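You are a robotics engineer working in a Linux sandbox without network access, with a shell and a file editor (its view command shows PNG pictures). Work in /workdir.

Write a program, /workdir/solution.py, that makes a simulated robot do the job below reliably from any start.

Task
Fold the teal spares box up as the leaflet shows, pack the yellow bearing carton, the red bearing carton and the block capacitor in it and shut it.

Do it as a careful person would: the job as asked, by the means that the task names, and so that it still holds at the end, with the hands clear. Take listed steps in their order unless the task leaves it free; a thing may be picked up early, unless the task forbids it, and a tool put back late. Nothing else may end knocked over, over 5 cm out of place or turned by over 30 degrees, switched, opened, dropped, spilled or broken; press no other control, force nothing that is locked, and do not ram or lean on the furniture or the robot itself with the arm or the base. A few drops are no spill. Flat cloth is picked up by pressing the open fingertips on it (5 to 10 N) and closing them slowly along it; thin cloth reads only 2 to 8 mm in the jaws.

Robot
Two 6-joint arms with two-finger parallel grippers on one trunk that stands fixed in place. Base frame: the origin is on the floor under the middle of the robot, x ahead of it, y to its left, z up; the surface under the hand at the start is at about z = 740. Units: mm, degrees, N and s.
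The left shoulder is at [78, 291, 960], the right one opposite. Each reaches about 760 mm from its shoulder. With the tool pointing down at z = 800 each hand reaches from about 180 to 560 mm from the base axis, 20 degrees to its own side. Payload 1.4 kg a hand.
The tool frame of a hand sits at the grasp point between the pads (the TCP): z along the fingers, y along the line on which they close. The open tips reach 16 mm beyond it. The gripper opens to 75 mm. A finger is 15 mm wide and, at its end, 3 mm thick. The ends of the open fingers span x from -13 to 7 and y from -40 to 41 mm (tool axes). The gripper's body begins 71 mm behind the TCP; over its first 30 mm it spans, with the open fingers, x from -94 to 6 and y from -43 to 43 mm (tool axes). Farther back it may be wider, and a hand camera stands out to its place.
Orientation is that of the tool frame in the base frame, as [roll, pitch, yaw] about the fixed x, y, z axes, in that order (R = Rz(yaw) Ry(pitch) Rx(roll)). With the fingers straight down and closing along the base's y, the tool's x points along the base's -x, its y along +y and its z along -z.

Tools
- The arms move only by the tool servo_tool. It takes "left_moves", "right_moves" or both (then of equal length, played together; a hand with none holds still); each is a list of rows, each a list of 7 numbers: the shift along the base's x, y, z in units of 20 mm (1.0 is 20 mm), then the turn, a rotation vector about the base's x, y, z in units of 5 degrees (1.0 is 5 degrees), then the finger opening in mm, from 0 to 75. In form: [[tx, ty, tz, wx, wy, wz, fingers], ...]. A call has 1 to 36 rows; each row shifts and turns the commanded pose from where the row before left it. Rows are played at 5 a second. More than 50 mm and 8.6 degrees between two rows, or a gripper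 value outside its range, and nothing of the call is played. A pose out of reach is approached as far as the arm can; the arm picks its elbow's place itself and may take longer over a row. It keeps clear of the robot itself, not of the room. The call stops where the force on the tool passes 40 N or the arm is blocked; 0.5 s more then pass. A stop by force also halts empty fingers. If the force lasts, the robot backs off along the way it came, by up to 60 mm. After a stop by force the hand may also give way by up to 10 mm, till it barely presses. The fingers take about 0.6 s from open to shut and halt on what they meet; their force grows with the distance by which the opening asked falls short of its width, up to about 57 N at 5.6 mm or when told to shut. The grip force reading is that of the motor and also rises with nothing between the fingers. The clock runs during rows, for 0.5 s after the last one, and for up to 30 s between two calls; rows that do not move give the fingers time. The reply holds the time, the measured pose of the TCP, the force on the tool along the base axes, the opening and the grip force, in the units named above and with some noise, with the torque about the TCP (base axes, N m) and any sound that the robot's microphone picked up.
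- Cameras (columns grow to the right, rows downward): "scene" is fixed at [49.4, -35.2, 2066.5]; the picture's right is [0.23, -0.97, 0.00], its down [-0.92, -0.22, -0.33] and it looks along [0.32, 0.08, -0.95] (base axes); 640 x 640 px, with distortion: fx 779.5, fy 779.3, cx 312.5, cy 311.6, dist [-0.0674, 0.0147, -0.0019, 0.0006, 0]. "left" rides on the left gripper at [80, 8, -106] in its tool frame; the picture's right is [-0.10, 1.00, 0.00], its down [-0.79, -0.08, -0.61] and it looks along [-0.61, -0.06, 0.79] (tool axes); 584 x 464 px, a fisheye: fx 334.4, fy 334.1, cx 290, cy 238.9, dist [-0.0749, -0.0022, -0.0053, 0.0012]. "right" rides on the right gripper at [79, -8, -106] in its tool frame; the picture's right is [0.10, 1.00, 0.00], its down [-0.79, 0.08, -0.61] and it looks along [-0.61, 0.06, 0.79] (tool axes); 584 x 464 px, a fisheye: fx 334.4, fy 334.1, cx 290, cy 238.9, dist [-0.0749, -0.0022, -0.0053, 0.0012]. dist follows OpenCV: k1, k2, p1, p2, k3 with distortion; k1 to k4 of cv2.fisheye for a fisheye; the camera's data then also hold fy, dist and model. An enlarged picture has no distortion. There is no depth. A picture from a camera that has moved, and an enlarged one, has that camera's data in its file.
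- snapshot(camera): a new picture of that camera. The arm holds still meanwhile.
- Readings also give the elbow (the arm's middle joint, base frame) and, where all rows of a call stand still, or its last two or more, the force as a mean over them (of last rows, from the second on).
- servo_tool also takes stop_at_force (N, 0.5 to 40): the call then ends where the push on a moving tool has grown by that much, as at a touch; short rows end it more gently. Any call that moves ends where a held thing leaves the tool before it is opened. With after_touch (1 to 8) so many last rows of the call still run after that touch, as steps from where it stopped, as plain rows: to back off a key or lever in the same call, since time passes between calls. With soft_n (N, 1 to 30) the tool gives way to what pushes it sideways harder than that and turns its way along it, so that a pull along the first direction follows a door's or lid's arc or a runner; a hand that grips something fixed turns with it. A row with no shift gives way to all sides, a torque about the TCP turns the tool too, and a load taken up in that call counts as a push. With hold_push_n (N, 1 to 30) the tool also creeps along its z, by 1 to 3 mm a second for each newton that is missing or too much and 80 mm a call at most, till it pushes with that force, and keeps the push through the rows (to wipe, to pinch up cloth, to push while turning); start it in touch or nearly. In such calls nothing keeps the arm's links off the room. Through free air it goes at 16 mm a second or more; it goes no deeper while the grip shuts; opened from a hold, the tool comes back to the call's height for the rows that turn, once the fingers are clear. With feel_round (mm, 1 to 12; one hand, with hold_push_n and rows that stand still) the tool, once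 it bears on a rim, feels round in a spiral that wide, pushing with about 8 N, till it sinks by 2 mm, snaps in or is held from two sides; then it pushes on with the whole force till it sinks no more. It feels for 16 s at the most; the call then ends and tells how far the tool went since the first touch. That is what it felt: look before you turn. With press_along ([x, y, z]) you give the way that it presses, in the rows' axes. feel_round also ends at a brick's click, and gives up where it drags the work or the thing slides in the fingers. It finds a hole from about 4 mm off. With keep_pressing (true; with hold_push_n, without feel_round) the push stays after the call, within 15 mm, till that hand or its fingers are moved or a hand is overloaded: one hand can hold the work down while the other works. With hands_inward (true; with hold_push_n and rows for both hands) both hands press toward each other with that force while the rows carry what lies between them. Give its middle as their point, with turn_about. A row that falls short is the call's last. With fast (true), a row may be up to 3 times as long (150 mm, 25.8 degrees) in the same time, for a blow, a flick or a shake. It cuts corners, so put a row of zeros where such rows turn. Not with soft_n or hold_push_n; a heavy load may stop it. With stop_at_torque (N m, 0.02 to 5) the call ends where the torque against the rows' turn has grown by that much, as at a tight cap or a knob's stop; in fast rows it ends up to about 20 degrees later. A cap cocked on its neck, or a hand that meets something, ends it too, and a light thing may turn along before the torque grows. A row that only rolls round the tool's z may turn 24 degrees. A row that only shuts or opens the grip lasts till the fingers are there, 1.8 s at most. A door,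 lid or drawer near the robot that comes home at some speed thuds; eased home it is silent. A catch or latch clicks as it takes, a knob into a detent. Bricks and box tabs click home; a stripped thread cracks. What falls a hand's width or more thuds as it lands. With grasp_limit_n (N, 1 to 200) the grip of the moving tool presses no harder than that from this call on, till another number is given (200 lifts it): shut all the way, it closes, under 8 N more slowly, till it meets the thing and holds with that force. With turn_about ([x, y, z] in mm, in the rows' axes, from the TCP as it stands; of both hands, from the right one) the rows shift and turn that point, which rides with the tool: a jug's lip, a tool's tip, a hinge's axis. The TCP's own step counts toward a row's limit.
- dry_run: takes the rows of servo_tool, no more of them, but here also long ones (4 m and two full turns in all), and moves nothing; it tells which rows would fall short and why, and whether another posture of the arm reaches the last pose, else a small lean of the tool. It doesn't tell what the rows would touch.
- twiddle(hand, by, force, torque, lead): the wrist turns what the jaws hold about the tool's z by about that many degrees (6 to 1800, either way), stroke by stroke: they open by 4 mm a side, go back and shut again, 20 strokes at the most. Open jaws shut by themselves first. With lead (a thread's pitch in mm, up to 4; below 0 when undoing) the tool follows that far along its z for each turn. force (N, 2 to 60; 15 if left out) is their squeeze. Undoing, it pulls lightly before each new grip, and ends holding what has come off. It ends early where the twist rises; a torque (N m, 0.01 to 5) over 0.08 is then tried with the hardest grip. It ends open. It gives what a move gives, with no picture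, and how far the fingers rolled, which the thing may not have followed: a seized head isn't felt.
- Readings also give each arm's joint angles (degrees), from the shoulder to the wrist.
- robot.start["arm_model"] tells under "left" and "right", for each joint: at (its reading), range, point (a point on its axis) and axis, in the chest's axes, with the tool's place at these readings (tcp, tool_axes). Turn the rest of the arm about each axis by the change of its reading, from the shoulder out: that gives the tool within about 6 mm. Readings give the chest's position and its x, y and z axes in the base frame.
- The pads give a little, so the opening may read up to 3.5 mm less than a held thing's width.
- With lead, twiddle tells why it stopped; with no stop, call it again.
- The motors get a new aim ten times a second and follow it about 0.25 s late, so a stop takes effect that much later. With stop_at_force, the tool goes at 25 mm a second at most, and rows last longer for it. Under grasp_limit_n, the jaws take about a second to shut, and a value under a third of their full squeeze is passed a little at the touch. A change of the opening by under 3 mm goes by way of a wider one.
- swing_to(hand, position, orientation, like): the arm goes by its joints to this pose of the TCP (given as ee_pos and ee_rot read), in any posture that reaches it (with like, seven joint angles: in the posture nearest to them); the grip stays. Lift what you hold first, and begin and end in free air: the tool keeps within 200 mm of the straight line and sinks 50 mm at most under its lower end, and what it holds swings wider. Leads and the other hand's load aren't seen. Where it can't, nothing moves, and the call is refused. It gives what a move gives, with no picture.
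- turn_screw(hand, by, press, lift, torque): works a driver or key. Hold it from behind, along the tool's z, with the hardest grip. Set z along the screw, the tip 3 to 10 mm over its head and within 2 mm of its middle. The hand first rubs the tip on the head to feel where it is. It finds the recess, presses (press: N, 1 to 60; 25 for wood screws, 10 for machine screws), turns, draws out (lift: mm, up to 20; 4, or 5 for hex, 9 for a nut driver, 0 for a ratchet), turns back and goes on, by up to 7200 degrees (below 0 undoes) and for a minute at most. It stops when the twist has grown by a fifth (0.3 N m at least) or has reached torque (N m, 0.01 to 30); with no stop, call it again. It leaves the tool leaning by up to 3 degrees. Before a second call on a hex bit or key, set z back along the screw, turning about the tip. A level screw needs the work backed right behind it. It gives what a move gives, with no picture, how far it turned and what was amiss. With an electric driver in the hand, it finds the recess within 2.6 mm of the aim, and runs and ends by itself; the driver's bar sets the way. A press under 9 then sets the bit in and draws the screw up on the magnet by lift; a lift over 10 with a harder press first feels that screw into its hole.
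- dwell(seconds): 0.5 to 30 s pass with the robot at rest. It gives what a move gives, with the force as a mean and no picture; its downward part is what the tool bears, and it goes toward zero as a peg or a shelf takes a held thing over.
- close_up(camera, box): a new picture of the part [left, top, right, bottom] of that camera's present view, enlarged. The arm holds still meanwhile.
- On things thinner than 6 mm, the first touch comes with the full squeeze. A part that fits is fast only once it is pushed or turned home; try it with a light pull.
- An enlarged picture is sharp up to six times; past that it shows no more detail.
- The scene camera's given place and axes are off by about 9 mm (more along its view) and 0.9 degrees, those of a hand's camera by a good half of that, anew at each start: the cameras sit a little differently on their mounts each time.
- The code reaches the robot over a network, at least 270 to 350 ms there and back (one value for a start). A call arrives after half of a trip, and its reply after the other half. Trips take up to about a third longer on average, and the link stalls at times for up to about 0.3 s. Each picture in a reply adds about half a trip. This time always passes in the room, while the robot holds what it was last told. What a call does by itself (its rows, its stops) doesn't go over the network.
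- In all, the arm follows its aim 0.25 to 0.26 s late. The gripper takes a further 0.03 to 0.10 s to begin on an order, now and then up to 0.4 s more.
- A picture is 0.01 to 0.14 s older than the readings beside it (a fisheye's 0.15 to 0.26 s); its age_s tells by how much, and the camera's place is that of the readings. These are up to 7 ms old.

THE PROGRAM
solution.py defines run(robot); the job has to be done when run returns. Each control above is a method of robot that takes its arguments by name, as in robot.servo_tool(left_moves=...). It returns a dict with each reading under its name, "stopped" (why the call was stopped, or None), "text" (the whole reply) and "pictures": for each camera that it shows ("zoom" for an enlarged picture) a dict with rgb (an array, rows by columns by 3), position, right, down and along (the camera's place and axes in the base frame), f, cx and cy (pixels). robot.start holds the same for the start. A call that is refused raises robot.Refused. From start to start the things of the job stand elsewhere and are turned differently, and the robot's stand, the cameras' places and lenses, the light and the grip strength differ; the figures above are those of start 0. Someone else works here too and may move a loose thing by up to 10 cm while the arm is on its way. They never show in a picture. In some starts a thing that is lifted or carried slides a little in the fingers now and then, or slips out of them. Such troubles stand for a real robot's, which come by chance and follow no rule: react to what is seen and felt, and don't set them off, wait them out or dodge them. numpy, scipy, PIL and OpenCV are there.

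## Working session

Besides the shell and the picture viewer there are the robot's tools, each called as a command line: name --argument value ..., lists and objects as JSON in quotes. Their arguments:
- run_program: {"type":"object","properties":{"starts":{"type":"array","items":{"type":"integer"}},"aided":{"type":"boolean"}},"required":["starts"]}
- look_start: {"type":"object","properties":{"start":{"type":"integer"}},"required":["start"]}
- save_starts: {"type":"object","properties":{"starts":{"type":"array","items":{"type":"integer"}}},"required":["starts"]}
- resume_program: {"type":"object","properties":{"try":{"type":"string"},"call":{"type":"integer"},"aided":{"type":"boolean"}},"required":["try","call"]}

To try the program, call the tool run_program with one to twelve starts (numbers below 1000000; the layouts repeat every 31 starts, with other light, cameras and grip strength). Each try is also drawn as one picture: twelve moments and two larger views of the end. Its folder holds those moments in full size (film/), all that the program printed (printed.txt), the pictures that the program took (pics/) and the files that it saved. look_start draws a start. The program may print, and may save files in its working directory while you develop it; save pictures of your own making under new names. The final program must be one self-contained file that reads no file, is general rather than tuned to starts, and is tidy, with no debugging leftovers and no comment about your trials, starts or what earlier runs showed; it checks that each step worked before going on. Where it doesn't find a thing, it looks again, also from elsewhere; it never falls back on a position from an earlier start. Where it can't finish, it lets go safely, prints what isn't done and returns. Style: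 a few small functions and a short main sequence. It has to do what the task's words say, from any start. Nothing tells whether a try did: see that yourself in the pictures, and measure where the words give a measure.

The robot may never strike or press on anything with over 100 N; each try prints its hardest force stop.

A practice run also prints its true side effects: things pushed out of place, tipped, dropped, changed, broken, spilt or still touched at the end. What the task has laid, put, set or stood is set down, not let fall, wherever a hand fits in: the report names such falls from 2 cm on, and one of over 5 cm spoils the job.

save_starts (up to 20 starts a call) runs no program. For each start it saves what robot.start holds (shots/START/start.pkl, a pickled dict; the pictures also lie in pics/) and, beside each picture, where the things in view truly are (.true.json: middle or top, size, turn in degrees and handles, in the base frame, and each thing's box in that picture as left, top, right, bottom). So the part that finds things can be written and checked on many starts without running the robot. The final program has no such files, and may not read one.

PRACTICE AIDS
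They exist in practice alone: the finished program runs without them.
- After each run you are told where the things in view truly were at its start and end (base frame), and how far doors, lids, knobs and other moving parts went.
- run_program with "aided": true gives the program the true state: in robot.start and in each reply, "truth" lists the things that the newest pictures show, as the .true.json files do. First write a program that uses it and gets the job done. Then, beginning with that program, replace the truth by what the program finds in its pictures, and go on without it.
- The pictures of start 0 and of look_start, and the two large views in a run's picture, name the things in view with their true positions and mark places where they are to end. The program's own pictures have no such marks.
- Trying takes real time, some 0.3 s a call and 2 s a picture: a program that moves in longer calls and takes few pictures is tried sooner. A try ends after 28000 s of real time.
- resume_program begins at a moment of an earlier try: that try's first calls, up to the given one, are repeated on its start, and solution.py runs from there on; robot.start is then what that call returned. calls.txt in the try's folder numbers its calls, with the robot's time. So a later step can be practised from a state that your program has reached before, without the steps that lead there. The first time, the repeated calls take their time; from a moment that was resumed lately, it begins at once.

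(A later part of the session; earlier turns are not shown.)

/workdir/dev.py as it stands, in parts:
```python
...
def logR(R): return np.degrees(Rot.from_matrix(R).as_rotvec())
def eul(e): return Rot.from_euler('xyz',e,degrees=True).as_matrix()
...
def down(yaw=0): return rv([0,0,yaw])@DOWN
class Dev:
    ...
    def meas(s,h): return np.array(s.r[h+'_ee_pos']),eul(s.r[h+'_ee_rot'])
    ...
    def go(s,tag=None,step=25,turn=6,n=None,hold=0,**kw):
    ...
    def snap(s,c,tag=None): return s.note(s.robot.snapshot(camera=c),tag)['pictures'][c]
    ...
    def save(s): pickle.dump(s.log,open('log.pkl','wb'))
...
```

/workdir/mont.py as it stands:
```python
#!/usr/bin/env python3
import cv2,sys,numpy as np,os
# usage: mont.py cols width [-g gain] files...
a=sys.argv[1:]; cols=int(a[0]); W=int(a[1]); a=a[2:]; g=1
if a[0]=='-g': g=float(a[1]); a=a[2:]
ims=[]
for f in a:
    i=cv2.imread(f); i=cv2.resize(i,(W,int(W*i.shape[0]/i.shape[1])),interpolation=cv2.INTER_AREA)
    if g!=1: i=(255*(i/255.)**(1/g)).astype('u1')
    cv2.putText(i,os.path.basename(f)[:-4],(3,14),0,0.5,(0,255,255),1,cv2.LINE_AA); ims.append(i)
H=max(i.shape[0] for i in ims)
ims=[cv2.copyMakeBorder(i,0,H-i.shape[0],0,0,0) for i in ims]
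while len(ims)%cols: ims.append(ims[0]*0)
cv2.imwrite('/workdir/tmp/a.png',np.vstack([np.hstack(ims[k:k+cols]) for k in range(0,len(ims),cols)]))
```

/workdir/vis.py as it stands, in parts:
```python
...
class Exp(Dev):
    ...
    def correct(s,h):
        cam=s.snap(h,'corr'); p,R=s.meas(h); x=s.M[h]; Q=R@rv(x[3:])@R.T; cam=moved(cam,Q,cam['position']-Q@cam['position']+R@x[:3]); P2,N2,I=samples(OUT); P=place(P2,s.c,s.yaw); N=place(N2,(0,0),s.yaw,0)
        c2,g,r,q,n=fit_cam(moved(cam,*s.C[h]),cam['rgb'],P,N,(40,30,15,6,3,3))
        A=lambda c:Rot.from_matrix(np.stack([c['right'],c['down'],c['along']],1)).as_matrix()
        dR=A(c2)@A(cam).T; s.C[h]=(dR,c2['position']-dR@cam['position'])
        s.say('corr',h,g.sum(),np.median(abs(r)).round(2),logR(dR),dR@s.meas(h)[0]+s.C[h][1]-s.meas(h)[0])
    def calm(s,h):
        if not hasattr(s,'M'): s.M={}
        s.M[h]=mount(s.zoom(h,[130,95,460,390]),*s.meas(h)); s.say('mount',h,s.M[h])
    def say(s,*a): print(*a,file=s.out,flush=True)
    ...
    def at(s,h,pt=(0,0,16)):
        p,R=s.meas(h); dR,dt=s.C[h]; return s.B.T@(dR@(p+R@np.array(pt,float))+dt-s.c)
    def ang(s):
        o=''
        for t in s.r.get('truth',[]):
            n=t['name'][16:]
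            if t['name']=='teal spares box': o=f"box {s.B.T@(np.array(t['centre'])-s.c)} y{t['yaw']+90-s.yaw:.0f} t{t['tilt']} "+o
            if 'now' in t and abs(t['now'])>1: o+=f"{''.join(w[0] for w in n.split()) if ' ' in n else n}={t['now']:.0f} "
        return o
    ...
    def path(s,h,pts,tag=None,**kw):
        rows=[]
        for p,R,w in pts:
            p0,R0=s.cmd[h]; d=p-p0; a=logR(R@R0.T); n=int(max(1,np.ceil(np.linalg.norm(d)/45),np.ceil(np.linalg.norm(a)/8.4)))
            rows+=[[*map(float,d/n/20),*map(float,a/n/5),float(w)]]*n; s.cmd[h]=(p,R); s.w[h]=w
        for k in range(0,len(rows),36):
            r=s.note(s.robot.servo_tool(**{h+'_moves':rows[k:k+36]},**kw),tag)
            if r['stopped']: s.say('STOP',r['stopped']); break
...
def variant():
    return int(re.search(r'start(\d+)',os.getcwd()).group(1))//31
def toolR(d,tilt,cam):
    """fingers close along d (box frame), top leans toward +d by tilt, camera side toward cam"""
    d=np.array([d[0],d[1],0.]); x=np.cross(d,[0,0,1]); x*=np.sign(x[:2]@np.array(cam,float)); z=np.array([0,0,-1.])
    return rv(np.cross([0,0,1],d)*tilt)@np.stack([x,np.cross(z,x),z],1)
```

```bash
cd /workdir; for R in runs/011*; do echo $R; cat $R/out.txt | cut -c1-170; done
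```

```text
runs/011_start106
mount left [-3.3 -1.5  1.8  0.  -0.   0. ]
corr left 125 0.06 [ 1.7 -1.9 -0.2] [-1.1  2.3 -1.7]
mount right None
runs/011_start13
mount left [-16.9  -2.7  16.    0.4  -0.1  -0.8]
corr left 158 0.09 [ 1.9 -1.9 -1.2] [-1.1  0.6 -4.3]
mount right [-4.1 -0.8  7.1  0.2  0.  -0.3]
corr right 207 0.09 [-0.2  2.6 -1.5] [-0.6 -1.   1.6]
7 hold l at [23.  32.6  0. ] e [ 4.6 -4.3 54.7] F [-11.3   7.7  17.6] box [ 3.5 -6.   1. ] y-0 t0  
7 down r at [   2.4 -129.5    2.3] e [ 2.2 -1.   4.4] F [-1.5 -2.1  3.5] box [ 3.5 -6.   1. ] y-0 t0  
8 push r at [   2.7 -123.     2. ] e [  4.2 -40.4   3.3] F [ -6.7 -15.   13.8] box [ 4.1 -3.8  1. ] y-0 t0  
9 z12 r at [   3.2 -123.     3.7] e [  5.2 -40.  -10.1] F [  1.  -10.4  -1.3] box [ 4.1 -3.8  1. ] y-0 t0  
10 z18 r at [   3.1 -122.9    3.9] e [  5.3 -39.9 -15.9] F [ 3.2 -9.8  0.3] box [ 4.1 -3.8  1. ] y-0 t0  
11 z24 r at [   1.8 -122.8    4.9] e [  4.1 -39.4 -21.1] F [ 3.6 -8.8 -1.8] box [ 4.1 -3.8  1. ] y-0 t0  
12 z30 r at [ -6.6 -84.9  24.4] e [-5.8 -4.7 -6.2] F [ 0.1 -0.1 -0.3] box [ 4.1 -3.8  1. ] y-0 t0  
13 z36 r at [ -3.  -82.2  30.8] e [-2.5 -2.3 -5.5] F [-0.8 -0.  -1. ] box [ 4.1 -3.8  1. ] y-0 t0  
15 back r at [   0.3 -124.4   30.4] e [ 0.5  0.2 -1.6] F [ 1.9  0.4 -1.1] box [ 4.1 -3.8  1. ] y-0 t0  
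16 s-10 r at [ -0.5 -68.2  35.1] e [-0.4 -1.8  1.1] F [-3.1 -1.8  0.5] box [ 4.1 -3.8  1. ] y-0 t0  
17 back r at [   1.  -124.7   29. ] e [ 1.3 -0.  -3. ] F [ 2.6  0.4 -1.1] box [ 4.1 -3.8  1. ] y-0 t0  
18 s-25 r at [ -1.4 -52.8  31.4] e [-1.3 -1.4  1.3] F [-1.8 -1.2  0.5] box [ 4.1 -3.8  1. ] y-0 t0  
19 back r at [   3.2 -124.6   30.4] e [ 3.4  0.1 -1.5] F [ 6.5  2.5 -4.2] box [ 4.1 -3.8  1. ] y-0 t0  
20 s-45 r at [ -1.  -33.3  23.2] e [-0.8 -1.8  1.2] F [-3.1 -1.4  2.4] box [ 4.3 -4.8  1. ] y-0 t0  
22 back r at [   1.3 -125.3   28.9] e [ 1.6 -0.6 -3.1] F [ 3.9  2.3 -2.6] box [ 5.5 -5.6  1. ] y-0 t0  
23 s-60 r at [ -0.6 -17.2   9.7] e [-0.5 -0.8  1.7] F [-7.5 -4.8  3.2] box [ 5.5 -5.6  1. ] y-0 t0  
24 back r at [   2.7 -126.5   30. ] e [ 2.9 -1.8 -1.9] F [ 5.4  1.6 -2.6] box [ 5.5 -5.6  1. ] y-0 t0  
25 dwell r at [   2.5 -126.4   29.7] e [ 2.7 -1.7 -2.2] F [ 1.2  0.5 -0.2] box [ 5.5 -5.6  1. ] y-0 t0  
82.30580568313599
runs/011_start44
mount left [-1.3 -1.5  4.9  2.5  0.  -4. ]
corr left 134 0.07 [ 4.  -2.9 -3.6] [-9.9  4.2  8.8]
mount right [-0.2  1.6  7.1 -0.1  0.1  0.1]
corr right 210 0.12 [-0.   1.9 -1.4] [-0.2 -1.2  1.7]
7 hold l at [25.2 27.4 12.4] e [ 8.5 -5.5 67.1] F [-8.7  7.6 18.5] box [ 7.  -8.4  1. ] y-0 t0  
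7 down r at [   0.6 -130.     2. ] e [ 0.5 -1.5  4.1] F [ 0.8 -1.4  3. ] box [ 7.  -8.4  1. ] y-0 t0  
8 push r at [   0.  -126.2    1.4] e [  1.1 -44.3   4.9] F [ -1.6 -11.8   7.8] box [ 7.  -8.4  1. ] y-0 t0  
9 z12 r at [   0.2 -126.3    2.7] e [  1.6 -44.3  -8.7] F [  0.1 -10.   -0.5] box [ 7.  -8.4  1. ] y-0 t0  
10 z18 r at [   0.1 -125.9    3.7] e [  1.7 -43.9 -13.7] F [ 1.3 -9.2 -1.9] box [ 7.  -8.4  1. ] y-0 t0 rs=1  
11 z24 r at [  -0.6 -125.5    9. ] e [  1.1 -43.5 -14.4] F [ 4.2 -7.9 -2.8] box [ 6.8 -7.4  1. ] y-1 t0 rs=7  
12 z30 r at [  -0.6 -124.4   13.3] e [  1.1 -42.4 -16.2] F [ 2.3 -7.5 -3.5] box [ 6.8 -7.4  1. ] y-1 t0 rs=12  
13 z36 r at [ -5.7 -88.1  33. ] e [-5.  -8.2 -3. ] F [-0.9 -1.4  0.1] box [ 6.8 -7.4  1. ] y-1 t0  
15 back r at [  -0.3 -125.8   29.3] e [-0.  -1.1 -2.7] F [4.  2.5 0.2] box [ 7.  -8.4  1. ] y-1 t0  
16 s-10 r at [  0.8 -66.5  35.3] e [ 0.7 -0.2  1.2] F [-5.4 -3.5  0.4] box [ 7.  -8.4  1. ] y-1 t0  
17 back r at [  -1.  -125.4   29.9] e [-0.8 -0.8 -2.1] F [ 5.2  2.  -1.4] box [ 7.  -8.4  1. ] y-1 t0  
18 s-25 r at [  0.2 -51.6  31. ] e [ 0.1 -0.2  1. ] F [-3.6 -1.7  0.4] box [ 7.  -8.4  1. ] y-1 t0  
19 back r at [  -0.5 -125.6   30.4] e [-0.3 -1.  -1.6] F [ 7.1  3.6 -1.9] box [ 7.  -8.4  1. ] y-1 t0  
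20 s-45 r at [ -2.  -31.7  23.2] e [-2.  -0.4  1.1] F [-6.4 -4.8  0.9] box [ 7.1 -9.4  1. ] y-1 t0  
22 back r at [  -1.  -126.1   28.7] e [-0.8 -1.5 -3.3] F [ 3.4  2.1 -2.1] box [ 7.1 -9.4  1. ] y-1 t0  
23 s-60 r at [ -1.4 -16.2   9.9] e [-1.4  0.2  1.8] F [ 5.7  2.5 -0.4] box [ 7.1 -9.4  1. ] y-1 t0  
24 back r at [  -0.2 -124.8   29.7] e [ 0.  -0.2 -2.3] F [ 5.7  2.7 -0.5] box [ 7.1 -9.4  1. ] y-1 t0  
25 dwell r at [  -0.3 -125.3   29.5] e [-0.1 -0.7 -2.5] F [ 2.6  0.6 -0.2] box [  8.3 -10.2   1. ] y-1 t0  
85.29877138137817
runs/011_start75
mount left [-2.6 -3.9 -0.2  0.1 -0.  -0. ]
corr left 125 0.07 [ 2.  -1.7 -0.3] [-1.   1.2 -2.1]
mount right [ 5.9  3.5 -2.9 -0.2  0.1  0.2]
corr right 210 0.15 [-2.2  1.8 -2.1] [ 1.7 -9.6  0.3]
7 hold l at [25.  29.5  2.8] e [ 6.4 -7.3 57.5] F [ 1.4  3.8 15.4] box [ 6.8 -7.4  1. ] y-0 t0  
7 down r at [-134.2 -100.9    2.5] e [-2.5 -0.1  4.4] F [-3.6 -1.3  6.1] box [ 6.8 -7.4  1. ] y-0 t0  
8 push r at [-131.6 -102.5    1.1] e [-32.   -2.8   3.9] F [-11.4  -0.9  11.6] box [ 6.8 -7.4  1. ] y-0 t0  
9 z12 r at [-109.7 -108.1    7.1] e [-10.9  -6.8  -5.2] F [-1.3 -0.8 -3.1] box [  9.3 -10.    1. ] y2 t0  
10 z18 r at [-102.6 -101.    14.2] e [-4.5  0.  -3.8] F [-0.1 -0.1 -1.1] box [  9.3 -10.    1. ] y2 t0  
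11 z24 r at [-102.7 -100.3   20. ] e [-4.7  0.6 -4. ] F [ 2.2  4.2 -5.3] box [  9.3 -10.    1. ] y2 t0  
12 z30 r at [-101.5 -100.9   26.3] e [-3.5  0.1 -3.7] F [-0.   0.8 -4.8] box [  9.3 -10.    1. ] y2 t0  
13 z36 r at [-101.5 -100.7   31.9] e [-3.4  0.3 -4.1] F [-0.8 -0.5 -2.4] box [  9.3 -10.    1. ] y2 t0  
15 back r at [-129.1 -100.9   29.7] e [-1.2  0.2 -2.2] F [ 3.6  5.4 -3.5] box [  9.3 -10.    1. ] y2 t0  
16 s-10 r at [ -58.5 -100.8   34.1] e [-0.4  0.2  0.1] F [-1.3 -0.4  0.3] box [  9.3 -10.    1. ] y2 t0  
17 back r at [-129.5 -101.8   29.2] e [-1.5 -0.6 -2.8] F [ 2.4  6.8 -1.7] box [  9.3 -10.    1. ] y2 t0  
18 s-25 r at [ -44.2 -100.9   30.4] e [-1.1  0.1  0.3] F [-4.1 -4.7 -2.3] box [  9.3 -10.    1. ] y2 t0  
19 back r at [-129.3 -102.    31.5] e [-1.4 -0.9 -0.5] F [ 2.1  4.8 -2. ] box [10.3 -9.9  1. ] y2 t0  
20 s-45 r at [ -24.5 -101.4   23. ] e [-1.4 -0.4  0.9] F [-7.5 -6.   2.4] box [10.3 -9.9  1. ] y2 t0  
22 back r at [-129.3 -101.6   31.5] e [-1.4 -0.5 -0.5] F [ 3.   2.8 -1.5] box [ 10.4 -10.8   1. ] y2 t0  
23 s-60 r at [  -9.3 -101.6    9. ] e [-1.1 -0.7  0.9] F [-5.  -5.1  2.4] box [ 10.4 -10.8   1. ] y2 t0  
24 back r at [-129.5 -100.8   30.7] e [-1.6  0.3 -1.2] F [ 2.5  1.8 -3.6] box [ 10.4 -10.8   1. ] y2 t0  
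25 dwell r at [-129.3 -101.3   30.7] e [-1.4 -0.2 -1.3] F [ 1.2  1.2 -0.4] box [ 10.4 -10.8   1. ] y2 t0  
84.92125535011292
```

```bash
cd /workdir; cat > kin.py <<'E'
from dev import *
J6=[0,1,3,4,5,6]
def rod(a,deg):
    t=np.radians(deg); K=np.array([[0,-a[2],a[1]],[a[2],0,-a[0]],[-a[1],a[0],0]]); return np.eye(3)+np.sin(t)*K+(1-np.cos(t))*K@K
class Kin:
    def __init__(s,start,h):
        m=start['arm_model'][h]; s.at=np.array(m['at'])[J6]; s.pt=np.array(m['point'])[J6]+[0,0,960]; s.ax=np.array(m['axis'])[J6]; s.ax/=np.linalg.norm(s.ax,axis=1)[:,None]
        s.R0=Rot.from_matrix(np.array(m['tool_axes']).T).as_matrix(); s.p0=np.array(m['tcp'])+[0,0,960]; s.rng=np.array(m['range'])[J6]
    def fk(s,q):
        R=np.eye(3);t=np.zeros(3);P=[];A=[]
        for j in range(6):
            P.append(R@s.pt[j]+t);A.append(R@s.ax[j])
            r=rod(s.ax[j],q[j]-s.at[j]); t=t+R@(s.pt[j]-r@s.pt[j]); R=R@r
        return R@s.p0+t,R@s.R0,np.array(P),np.array(A)
    def jac(s,q,pt=(0,0,0)):
        p,R,P,A=s.fk(q); return np.vstack([np.cross(A,p+R@np.array(pt,float)-P).T*np.pi/180,A.T])
    def ik(s,p,R,q):
        q=np.array(q,float)
        for _ in range(40):
            p1,R1,P,A=s.fk(q); e=np.r_[p-p1,logR(R@R1.T)]
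            if np.abs(e).max()<.01: break
            J=np.vstack([np.cross(A,p1-P).T*np.pi/180,A.T]); d=np.linalg.solve(J.T@J+1e-3*np.eye(6),J.T@e); q+=d*min(1,20/np.abs(d).max())
        return q
E
cat > tmp/stiff.py <<'E'
import sys,glob; sys.path.insert(0,'/workdir')
from kin import *
np.set_printoptions(precision=2)
st=pickle.load(open('shots/13/start.pkl','rb'))
DQ=[];TA=[];free=[]
for f in ['runs/009_start13','runs/010_start13','runs/011_start13','runs/011_start44','runs/011_start75']:
    for i,l in enumerate(pickle.load(open(f+'/log.pkl','rb'))):
        if 'time' not in l: continue
        for h in('left','right'):
            K=Kin(st,h); q=K.ik(np.array(l[h+'_ee_pos']),eul(l[h+'_ee_rot']),np.array(l[h+'_joint angles'])[J6]); qc=K.ik(*l['cmd'][h],q)
            J=K.jac(q); tau=J[:3].T@l[h+'_ft_force']*180/np.pi/1000+J[3:].T@l[h+'_wrist_torque']
            DQ.append(q-qc);TA.append(tau)
            if f[-2:]=='44' and h=='right' and 5<i<17: print(i+1,'dq',q-qc,'tau',tau,'er',logR(eul(l[h+'_ee_rot'])@l['cmd'][h][1].T))
DQ=np.array(DQ);TA=np.array(TA)
for j in range(6):
    k=DQ[:,j]@TA[:,j]/(DQ[:,j]@DQ[:,j]); print(j,'Nm/rad',k*57.3,'res',(TA[:,j]-k*DQ[:,j]).std(),'range',DQ[:,j].min(),DQ[:,j].max())
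st=pickle.load(open('shots/0/start.pkl','rb'));F=[]
for l in pickle.load(open('runs/005_start0/log.pkl','rb'))[47:]:
    if 'time' in l:
        h='right';K=Kin(st,h); q=K.ik(np.array(l[h+'_ee_pos']),eul(l[h+'_ee_rot']),np.array(l[h+'_joint angles'])[J6]); F.append(q-K.ik(*l['cmd'][h],q))
print('free',np.median(F,0),np.median(np.abs(F),0))
E
python3 tmp/stiff.py;  ./mont.py 4 450 -g 1.3 runs/011_start106/pics/*zoom.png runs/011_start44/pics/*zoom.png
```

```text
7 dq [-0.2  -0.55 -0.21  0.88  0.07 -0.24] tau [-0.56 -1.19 -0.74 -0.13  0.24 -0.09] er [-0.11  0.05  0.02]
8 dq [-2.58 -1.55  0.44  5.49  7.5  -2.63] tau [-3.36 -1.45  1.21  1.7   1.43 -0.58] er [-8.56  1.65 -0.62]
9 dq [-2.55  0.36  0.73  3.25  7.63 -2.71] tau [-3.16  0.93  1.67  0.9   1.59 -0.5 ] er [-8.67  1.56 -0.54]
10 dq [-2.47  1.16  0.67  2.64  7.68 -2.73] tau [-3.09  1.11  1.33  0.51  1.56 -0.49] er [-8.76  1.67 -0.43]
11 dq [-2.36  1.26  0.69  2.65  7.73 -2.62] tau [-3.16  0.83  0.27 -0.23  1.72 -0.48] er [-8.84  1.78 -0.43]
12 dq [-2.24  1.44  0.84  2.18  7.69 -2.5 ] tau [-2.76  1.33  0.97  0.08  1.53 -0.39] er [-8.76  1.67 -0.43]
13 dq [-0.25  0.25  0.24  1.43  0.94 -0.86] tau [-0.17  0.33  0.64  0.46  0.21 -0.12] er [-1.53  1.37  0.49]
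15 dq [-0.04  0.74 -0.57  0.51  0.29  0.02] tau [ 0.01 -0.75 -1.71 -0.96 -0.06  0.2 ] er [-0.43  0.61 -0.09]
16 dq [-0.21 -0.29  0.25 -0.3  -0.38 -0.21] tau [ 0.27  0.95  2.32  1.52 -0.06 -0.22] er [ 0.46 -0.23  0.04]
17 dq [ 0.01  0.53 -0.34  0.43  0.21  0.17] tau [-0.34 -0.44 -1.85 -1.28  0.13  0.12] er [-0.33  0.59 -0.18]
0 Nm/rad 75.77989907300255 res 0.4198050588993353 range -3.4456760058770426 1.739543479017847
1 Nm/rad 68.63184538649837 res 0.661053124214487 range -6.0268703166703546 1.441361295323098
2 Nm/rad 71.8447447757864 res 1.0511897866924536 range -1.9579631764801562 1.689607952948549
3 Nm/rad 14.415082965619927 res 0.737726053047849 range -0.9838076342719333 6.662198569598992
4 Nm/rad 12.6734464375835 res 0.17839202267787765 range -6.592448624315317 7.81576023958803
5 Nm/rad 12.298697543700607 res 0.09208466927033142 range -2.7304565365732145 2.344563125257494
free [-0.33 -0.26  0.53 -0.76  0.56 -0.32] [0.34 0.94 1.27 0.9  0.64 0.35]
```

View /workdir/tmp/a.png

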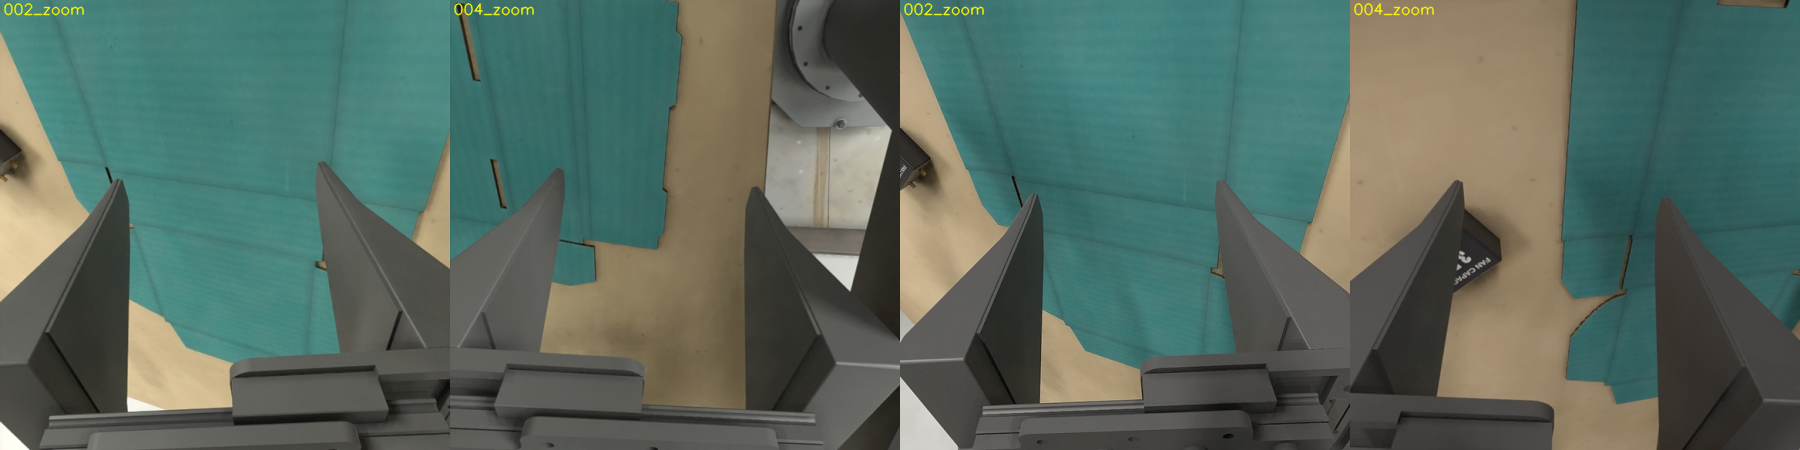

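```bash
cd /workdir
cat >> vis.py <<'E'
from kin import *
KP=np.array([80,80,80,12,12,12.])
class Exp2(Exp):
    def __init__(s,robot,c,yaw):
        super().__init__(robot,c,yaw); s.K={h:Kin(robot.start,h) for h in s.cmd}
    def q(s,h): return np.array(s.r[h+'_joint angles'])[J6]
    def tgt(s,h,p,R,w,pt=(0,0,16),F=None,fp=None):
        p,R,w=super().tgt(h,p,R,w,pt)
        if F is not None:
            K=s.K[h]; q=K.ik(p,R,s.q(h)); tau=K.jac(q,pt if fp is None else fp)[:3].T@(s.B@np.array(F,float))*180/np.pi/1000
            p,R=K.fk(q+np.degrees(tau/KP))[:2]
        return p,R,w
    def rot(s,h): return s.B.T@s.C[h][0]@s.meas(h)[1]
    def force(s,h,pt=(0,0,16)):
        K=s.K[h]; q=K.ik(*s.meas(h),s.q(h)); tau=np.radians(K.ik(*s.cmd[h],q)-q)*KP; W=1/np.array([.5,1.2,1.5,.2,.12,.08])
        return s.B.T@np.linalg.lstsq(K.jac(q,pt)[:3].T*.18/np.pi*W[:,None],tau*W,rcond=None)[0]
    def st(s,h,tag,pt=(0,0,16)):
        z=s.rot(h)[:,2]
        s.say(f"{len(s.log)} {tag} {h[0]}",s.at(h,pt),'lean',np.degrees(np.arctan2(-z[:2],-z[2])).round(),'F',s.force(h,pt).round(),'w',s.r[h+'_width'],s.ang(),s.r['stopped'] or '')
    def calib(s,hands=('left','right')):
        for h in hands:
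            sg=1 if h=='left' else -1; o='right' if sg>0 else 'left'
            s.go(**{h:s.tgt(h,(-30,0,50),down(0),75),o:([320,-sg*230,930],down(),75)},hold=2,step=45,turn=8); s.calm(h); s.correct(h)
        s.go(**{h:s.tgt(h,(-30,sg*100,90),down(0),75)},step=45)
E
cat > solution.py <<'E'
import sys,time; sys.path.insert(0,'/workdir')
from vis import *
def pinch(D,h,H,d,Lp,cam,a,Fz,grip,angs):
    T=D.tgt; w=min(75,Lp+a+5); d3=np.array([*d,0.]); H3=np.array([*H,1.35]); ax=np.cross(d3,[0,0,1])
    R=toolR(d,2.4,cam); sg=np.sign(RRy(R)@d3); 
    A=lambda w:(0,-sg*w/2,16); B=lambda w:(0,sg*w/2,16)
    pA=H3-a*d3+[0,0,1.35]
    D.go(**{h:T(h,pA+[0,0,40],R,w,A(w))},step=45,turn=8,hold=1); D.correct(h)
    D.go(**{h:T(h,pA+[0,0,4],R,w,A(w))}); D.go(**{h:T(h,pA,R,w,A(w),(0,0,-Fz),(0,0,16))},n=3); D.st(h,'press A',A(w)); D.st(h,'press B',B(w))
    w=Lp+a
    D.go(**{h:T(h,pA,R,0,A(w),(0,0,-Fz),(0,0,16))},n=2,hold=4,grasp_limit_n=grip); w=D.r[h+'_width']; D.st(h,'shut A',A(w)); D.snap(h)
    for t in angs:
        Rt=toolR(d,2.4-t,cam)
        D.go(**{h:T(h,pA,Rt,0,A(w),(0,0,-Fz))},turn=2.5); w=D.r[h+'_width']; D.st(h,f'rot{t} A',A(w)); D.say('   B',D.at(h,B(w)))
        if t in (10,30): D.snap(h)
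    D.go(**{h:T(h,pA+[0,0,3],Rt,75,A(w))},n=2,hold=2); D.go(**{h:T(h,pA+[0,0,70],Rt,75,A(75))}); D.st(h,'off')
RRy=lambda R:R[:,1]
def run(robot):
    c,yaw=pickle.load(open('/workdir/tmp/boxposes.pkl','rb'))[13]
    D=Exp2(robot,c,yaw); V=variant(); D.calib(['right'])
    if V==0: pinch(D,'right',(0,-76.5),(0,-1),48,(-1,0),18,14,8,(5,10,15,20,30))
    if V==1: pinch(D,'right',(-68.2,-101),(-1,0),59.5,(0,-1),10,10,5,(5,10,15,20,30,45))
    D.save()
E
```

```text
(no output)
```

run_program --starts '[13,44]' --aided true

```text
start 13: the program ran to its end; ended at 24 s after 19 calls; force stops 0; side effects: none; picture: runs/012_start13/film.png
truly, at the start (base frame, mm): teal spares box middle [425.0, -50.0, 741.0], turned -100.0 degrees; bearing carton middle [650.0, 260.0, 748.0], turned -152.0 degrees; teal spares box inside top [426.0, -50.0, 743.0], turned -100.0 degrees; bearing carton middle [395.0, 227.0, 748.0], turned -174.0 degrees; block capacitor middle [459.0, -247.0, 750.0], turned -63.0 degrees; teal spares box right front ear middle [311.0, -132.0, 741.0], turned to -0.0 degrees (shut 90.0, open 0.0); teal spares box right side middle [407.0, -149.0, 741.0], turned to -0.0 degrees (shut 90.0, open 0.0); teal spares box front wall middle [330.0, -33.0, 741.0], turned to -0.0 degrees (shut 90.0, open 0.0); teal spares box wall top middle [303.0, -28.0, 741.0], turned to -0.0 degrees (shut 90.0, open 0.0); teal spares box inner wall middle [277.0, -24.0, 741.0], turned to 0.0 degrees (shut 90.0, open 0.0); teal spares box left front ear middle [346.0, 66.0, 741.0], turned to -0.0 degrees (shut 90.0, open 0.0); teal spares box right back ear middle [501.0, -165.0, 741.0], turned to 0.0 degrees (shut 90.0, open 0.0); teal spares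 box left side middle [442.0, 50.0, 741.0], turned to -0.0 degrees (shut 90.0, open 0.0); teal spares box back wall middle [519.0, -66.0, 741.0], turned to -0.0 degrees (shut 90.0, open 0.0); teal spares box left back ear middle [536.0, 33.0, 741.0], turned to 0.0 degrees (shut 90.0, open 0.0); teal spares box right lid wing middle [595.0, -171.0, 741.0], turned to 0.0 degrees (shut 90.0, open 0.0)
truly, at the end (base frame, mm): teal spares box middle [423.0, -49.0, 741.0], turned -100.0 degrees; bearing carton middle [650.0, 260.0, 748.0], turned -152.0 degrees; teal spares box inside top [425.0, -49.0, 743.0], turned -100.0 degrees; bearing carton middle [395.0, 227.0, 748.0], turned -174.0 degrees; block capacitor middle [459.0, -247.0, 750.0], turned -63.0 degrees; teal spares box right side middle [405.0, -148.0, 742.0], turned to 0.3 degrees (shut 90.0, open 0.0); teal spares box right back ear middle [499.0, -165.0, 742.0], turned to 0.1 degrees (shut 90.0, open 0.0); teal spares box right front ear middle [309.0, -130.0, 742.0], turned to 0.0 degrees (shut 90.0, open 0.0); teal spares box back wall middle [517.0, -66.0, 741.0], turned to 0.0 degrees (shut 90.0, open 0.0); teal spares box front wall middle [329.0, -32.0, 742.0], turned to 0.1 degrees (shut 90.0, open 0.0); teal spares box wall top middle [302.0, -27.0, 742.0], turned to 0.0 degrees (shut 90.0, open 0.0); teal spares box inner wall middle [275.0, -22.0, 742.0], turned to -0.0 degrees (shut 90.0, open 0.0); teal spares box right lid wing middle [593.0, -171.0, 742.0], turned to 0.1 degrees (shut 90.0, open 0.0); teal spares box left side middle [441.0, 50.0, 742.0], turned to 0.2 degrees (shut 90.0, open 0.0); teal spares box lid middle [606.0, -82.0, 742.0], turned to 0.0 degrees (shut 90.0, open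 0.0); teal spares box left back ear middle [535.0, 33.0, 742.0], turned to 0.3 degrees (shut 90.0, open 0.0)
truly, parts that move: teal spares box right front ear turns from 90 (shut) to 0 (open) degrees: -0 at the start, -0 to -0 on the way, 0 at the end; teal spares box right side turns from 90 (shut) to 0 (open) degrees: -0 at the start, -0 to 5.5 on the way, 0.3 at the end; teal spares box front wall turns from 90 (shut) to 0 (open) degrees: -0 at the start, -0 to 0.1 on the way, 0.1 at the end; teal spares box wall top turns from 90 (shut) to 0 (open) degrees: -0 at the start, -0 to -0 on the way, 0 at the end; teal spares box inner wall turns from 90 (shut) to 0 (open) degrees: 0 at the start, 0 to 0 on the way, -0 at the end; teal spares box left front ear turns from 90 (shut) to 0 (open) degrees: -0 at the start, -0 to -0 on the way, -0 at the end; teal spares box right back ear turns from 90 (shut) to 0 (open) degrees: 0 at the start, 0 to 0.1 on the way, 0.1 at the end; teal spares box left side turns from 90 (shut) to 0 (open) degrees: -0 at the start, -0 to 0.2 on the way, 0.2 at the end

start 44: the program ran to its end; ended at 29 s after 20 calls; force stops 0; side effects: none; picture: runs/012_start44/film.png
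truly, at the start (base frame, mm): teal spares box middle [425.0, -49.0, 741.0], turned -100.0 degrees; bearing carton middle [650.0, 261.0, 748.0], turned -152.0 degrees; teal spares box inside top [426.0, -50.0, 743.0], turned -100.0 degrees; bearing carton middle [395.0, 227.0, 748.0], turned -174.0 degrees; block capacitor middle [459.0, -247.0, 750.0], turned -63.0 degrees; teal spares box right front ear middle [311.0, -132.0, 741.0], turned to -0.0 degrees (shut 90.0, open 0.0); teal spares box front wall middle [330.0, -33.0, 741.0], turned to -0.0 degrees (shut 90.0, open 0.0); teal spares box wall top middle [303.0, -28.0, 741.0], turned to -0.0 degrees (shut 90.0, open 0.0); teal spares box inner wall middle [277.0, -24.0, 741.0], turned to 0.0 degrees (shut 90.0, open 0.0); teal spares box right side middle [407.0, -149.0, 741.0], turned to -0.0 degrees (shut 90.0, open 0.0); teal spares box left front ear middle [346.0, 66.0, 741.0], turned to -0.0 degrees (shut 90.0, open 0.0); teal spares box left side middle [442.0, 50.0, 741.0], turned to -0.0 degrees (shut 90.0, open 0.0); teal spares box right back ear middle [501.0, -165.0, 741.0], turned to 0.0 degrees (shut 90.0, open 0.0); teal spares box back wall middle [519.0, -66.0, 741.0], turned to -0.0 degrees (shut 90.0, open 0.0); teal spares box left back ear middle [536.0, 33.0, 741.0], turned to 0.0 degrees (shut 90.0, open 0.0); teal spares box right lid wing middle [596.0, -171.0, 741.0], turned to 0.0 degrees (shut 90.0, open 0.0)
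truly, at the end (base frame, mm): teal spares box middle [472.0, -40.0, 742.0], turned -104.0 degrees; bearing carton middle [650.0, 261.0, 748.0], turned -152.0 degrees; teal spares box inside top [474.0, -40.0, 743.0], turned -104.0 degrees; bearing carton middle [395.0, 227.0, 748.0], turned -174.0 degrees; block capacitor middle [459.0, -247.0, 750.0], turned -63.0 degrees; teal spares box right front ear middle [354.0, -114.0, 743.0], turned to 3.3 degrees (shut 90.0, open 0.0); teal spares box right side middle [448.0, -137.0, 742.0], turned to -0.0 degrees (shut 90.0, open 0.0); teal spares box front wall middle [380.0, -17.0, 742.0], turned to 0.1 degrees (shut 90.0, open 0.0); teal spares box wall top middle [353.0, -10.0, 742.0], turned to -0.0 degrees (shut 90.0, open 0.0); teal spares box inner wall middle [327.0, -3.0, 742.0], turned to -0.0 degrees (shut 90.0, open 0.0); teal spares box right back ear middle [540.0, -160.0, 742.0], turned to 0.4 degrees (shut 90.0, open 0.0); teal spares box left front ear middle [402.0, 81.0, 742.0], turned to 0.2 degrees (shut 90.0, open 0.0); teal spares box back wall middle [565.0, -63.0, 742.0], turned to -0.0 degrees (shut 90.0, open 0.0); teal spares box left side middle [497.0, 58.0, 742.0], turned to 0.0 degrees (shut 90.0, open 0.0); teal spares box right lid wing middle [634.0, -173.0, 742.0], turned to 0.1 degrees (shut 90.0, open 0.0); teal spares box left back ear middle [589.0, 35.0, 742.0], turned to 0.0 degrees (shut 90.0, open 0.0)
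truly, parts that move: teal spares box right front ear turns from 90 (shut) to 0 (open) degrees: -0 at the start, -0 to 11.5 on the way, 3.3 at the end; teal spares box front wall turns from 90 (shut) to 0 (open) degrees: -0 at the start, -0 to 0.1 on the way, 0.1 at the end; teal spares box wall top turns from 90 (shut) to 0 (open) degrees: -0 at the start, -0 to -0 on the way, -0 at the end; teal spares box inner wall turns from 90 (shut) to 0 (open) degrees: 0 at the start, 0 to 0 on the way, -0 at the end; teal spares box right side turns from 90 (shut) to 0 (open) degrees: -0 at the start, -0.1 to -0 on the way, -0 at the end; teal spares box left front ear turns from 90 (shut) to 0 (open) degrees: -0 at the start, -0 to 0.2 on the way, 0.2 at the end; teal spares box left side turns from 90 (shut) to 0 (open) degrees: -0 at the start, -0 to -0 on the way, 0 at the end; teal spares box right back ear turns from 90 (shut) to 0 (open) degrees: 0 at the start, 0 to 0.4 on the way, 0.4 at the end
```

```bash
cd /workdir; for R in runs/012*; do echo $R; cat $R/out.txt | cut -c1-170; done; ./mont.py 3 500 -g 1.3 $(ls runs/012_start13/pics/*.png | tail -3) $(ls runs/012_start44/pics/*.png | tail -3)
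```

```text
runs/012_start13
mount right [-4.3 -1.2  7.2  0.3  0.  -0.4]
corr right 127 0.08 [-1.5  1.5 -1.9] [ 1.7 -6.2  0.5]
corr right 149 0.07 [-1.   1.8 -1.6] [-1.2 -2.6  1.7]
8 press A r [ -2.4 -60.8   2.2] lean [ 0. -2.] F [  0.   2. -11.] w 71.0 box [ 0.5 -0.4  1. ] y-0 t0  
8 press B r [  -2.3 -131.8    0.2] lean [ 0. -2.] F [  0.  -2. -14.] w 71.0 box [ 0.5 -0.4  1. ] y-0 t0  
9 shut A r [ -3.3 -62.6   2.4] lean [ 1. -2.] F [  0.   2. -12.] w 64.2 box [-0.3 -1.6  1. ] y-0 t0  
11 rot5 A r [ -3.9 -61.9   2.3] lean [1. 2.] F [  0.   0. -16.] w 64.1 box [-0.3 -1.6  1. ] y-0 t0 rs=6  
   B [  -3.7 -125.9    4.9]
12 rot10 A r [ -3.5 -64.1   2.4] lean [1. 7.] F [  0.  -0. -15.] w 54.2 box [ 0.2 -4.5  1. ] y-0 t0  
   B [  -3.3 -117.8    9.3]
14 rot15 A r [ -1.7 -71.8   2.7] lean [ 1. 12.] F [  0.  -1. -13.] w 25.4 box [  0.2 -10.6   1. ] y1 t0  
   B [ -1.7 -96.6   7.9]
15 rot20 A r [ -2.1 -74.3   2.6] lean [ 0. 18.] F [ -0.  -0. -12.] w 0.2 box [  0.3 -16.7   1. ] y1 t0  
   B [ -2.1 -74.5   2.7]
16 rot30 A r [ -3.3 -73.2   1.3] lean [ 1. 30.] F [ -0.   2. -13.] w 0.2 box [  0.3 -16.7   1. ] y1 t0  
   B [ -3.3 -73.4   1.4]
19 off r [  2.8 -93.8  87.3] lean [-1. 28.] F [-1.  1.  1.] w 74.6 box [-1.7  0.2  1. ] y-0 t0  
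runs/012_start44
mount right [-0.4  1.5  7.3 -0.1  0.1  0.1]
corr right 139 0.11 [-0.9  1.1 -1.5] [ 0.6 -5.1  0.5]
corr right 154 0.14 [-1.1  1.8 -1.7] [ 0.8 -8.7  0.5]
8 press A r [ -61.2 -101.1    3.2] lean [-2. -0.] F [ 2. -0. -9.] w 74.8 box [0.3 0.6 1. ] y-0 t0  
8 press B r [-135.7 -101.1    1. ] lean [-2. -0.] F [ -1.  -0. -11.] w 74.8 box [0.3 0.6 1. ] y-0 t0  
9 shut A r [ -64.  -102.3    3. ] lean [-2.  0.] F [  2.  -0. -10.] w 67.6 box [-1.7  0.2  2. ] y-0 t0  
11 rot5 A r [ -64.1 -102.7    2.2] lean [3. 1.] F [  1.  -0. -13.] w 67.3 box [-1.7  0.2  2. ] y-0 t0 rfe=5  
   B [-131.3 -102.6    6. ]
12 rot10 A r [ -63.4 -103.2    1.8] lean [8. 1.] F [  0.  -0. -11.] w 67.2 box [-1.7  0.2  2. ] y-0 t0 rfe=11  
   B [-130.  -103.2   11.1]
14 rot15 A r [ -76.1 -102.1    2.2] lean [13.  0.] F [-1.  0. -8.] w 35.2 box [-7.6 -0.8  2. ] y-1 t0 rfe=1  
   B [-110.4 -102.2   10. ]
15 rot20 A r [ -78.4 -103.7    1.4] lean [19.  0.] F [ 1. -0. -8.] w 15.8 box [-10.5  -1.3   2. ] y-2 t0 rfe=1  
   B [ -93.3 -103.6    6.7]
16 rot30 A r [ -80.3 -104.2   -0.2] lean [30.  1.] F [ 2. -0. -6.] w 0.0 box [-10.5  -1.3   2. ] y-2 t0 rfe=1  
   B [ -80.3 -104.2   -0.2]
18 rot45 A r [-61.9 -99.   -2.2] lean [42. -0.] F [ 1. -1. -9.] w 0.0 box [7.3 6.9 1. ] y-1 t0 rfe=1  
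   B [-61.9 -99.   -2.2]
20 off r [-70.4 -98.4  34. ] lean [42. -1.] F [ 6.  2. 16.] w 75.1 box [45.1 17.6  2. ] y-4 t0 rfe=3  
```

```bash
cd /workdir; cat > solution.py <<'E'
import sys,time; sys.path.insert(0,'/workdir')
from vis import *
def pinch(D,h,H,d,Lp,cam,a,Fz,grip,angs):
    T=D.tgt; w=min(75,Lp+a+5); d3=np.array([*d,0.]); H3=np.array([*H,1.35]); ax=np.cross(d3,[0,0,1])
    R=toolR(d,2.4,cam); sg=np.sign(R[:,1]@d3); 
    A=lambda w:(0,-sg*w/2,16); B=lambda w:(0,sg*w/2,16)
    pA=H3-a*d3+[0,0,1.35]
    D.go(**{h:T(h,pA+[0,0,40],R,w,A(w))},step=45,turn=8,hold=1); D.correct(h)
    D.go(**{h:T(h,pA+[0,0,4],R,w,A(w))}); D.go(**{h:T(h,pA,R,w,A(w),(0,0,-10),(0,0,16))},n=3)
    w=Lp+a
    D.go(**{h:T(h,pA,R,0,A(w),(0,0,-10),(0,0,16))},n=2,hold=3,grasp_limit_n=5); w=D.r[h+'_width']
    D.go(**{h:T(h,pA,R,0,A(w),(0,0,-Fz))},n=4); D.st(h,'shut A',A(w))
    for t in angs:
        Rt=toolR(d,2.4-t,cam)
        D.go(**{h:T(h,pA,Rt,0,A(w),(0,0,-Fz))},turn=3,grasp_limit_n=grip); w=D.r[h+'_width']; D.st(h,f'rot{t} A',A(w)); D.say('   B',D.at(h,B(w)),'grip',D.r[h+'_finger_force'])
        if w<20: break
    D.snap(h)
    D.go(**{h:T(h,pA+[0,0,3],Rt,w,A(w))},n=3); D.go(**{h:T(h,pA+[0,0,3],Rt,75,A(75))},n=3); D.st(h,'open'); D.go(**{h:T(h,pA+[0,0,70],Rt,75,A(75))}); D.st(h,'off')
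def run(robot):
    c,yaw=pickle.load(open('/workdir/tmp/boxposes.pkl','rb'))[13]
    D=Exp2(robot,c,yaw); V=variant(); D.calib(['right'])
    if V==0: pinch(D,'right',(0,-76.5),(0,-1),48,(-1,0),18,28,18,(4,8,12,16,20,30,40))
    if V==1: pinch(D,'right',(-68.2,-101),(-1,0),59.5,(0,-1),10,24,15,(5,10,15,20,30,45))
    if V==2: pinch(D,'right',(0,-76.5),(0,-1),48,(-1,0),18,32,26,(10,20,30,40))
    D.save()
E
```

```text
(no output)
```

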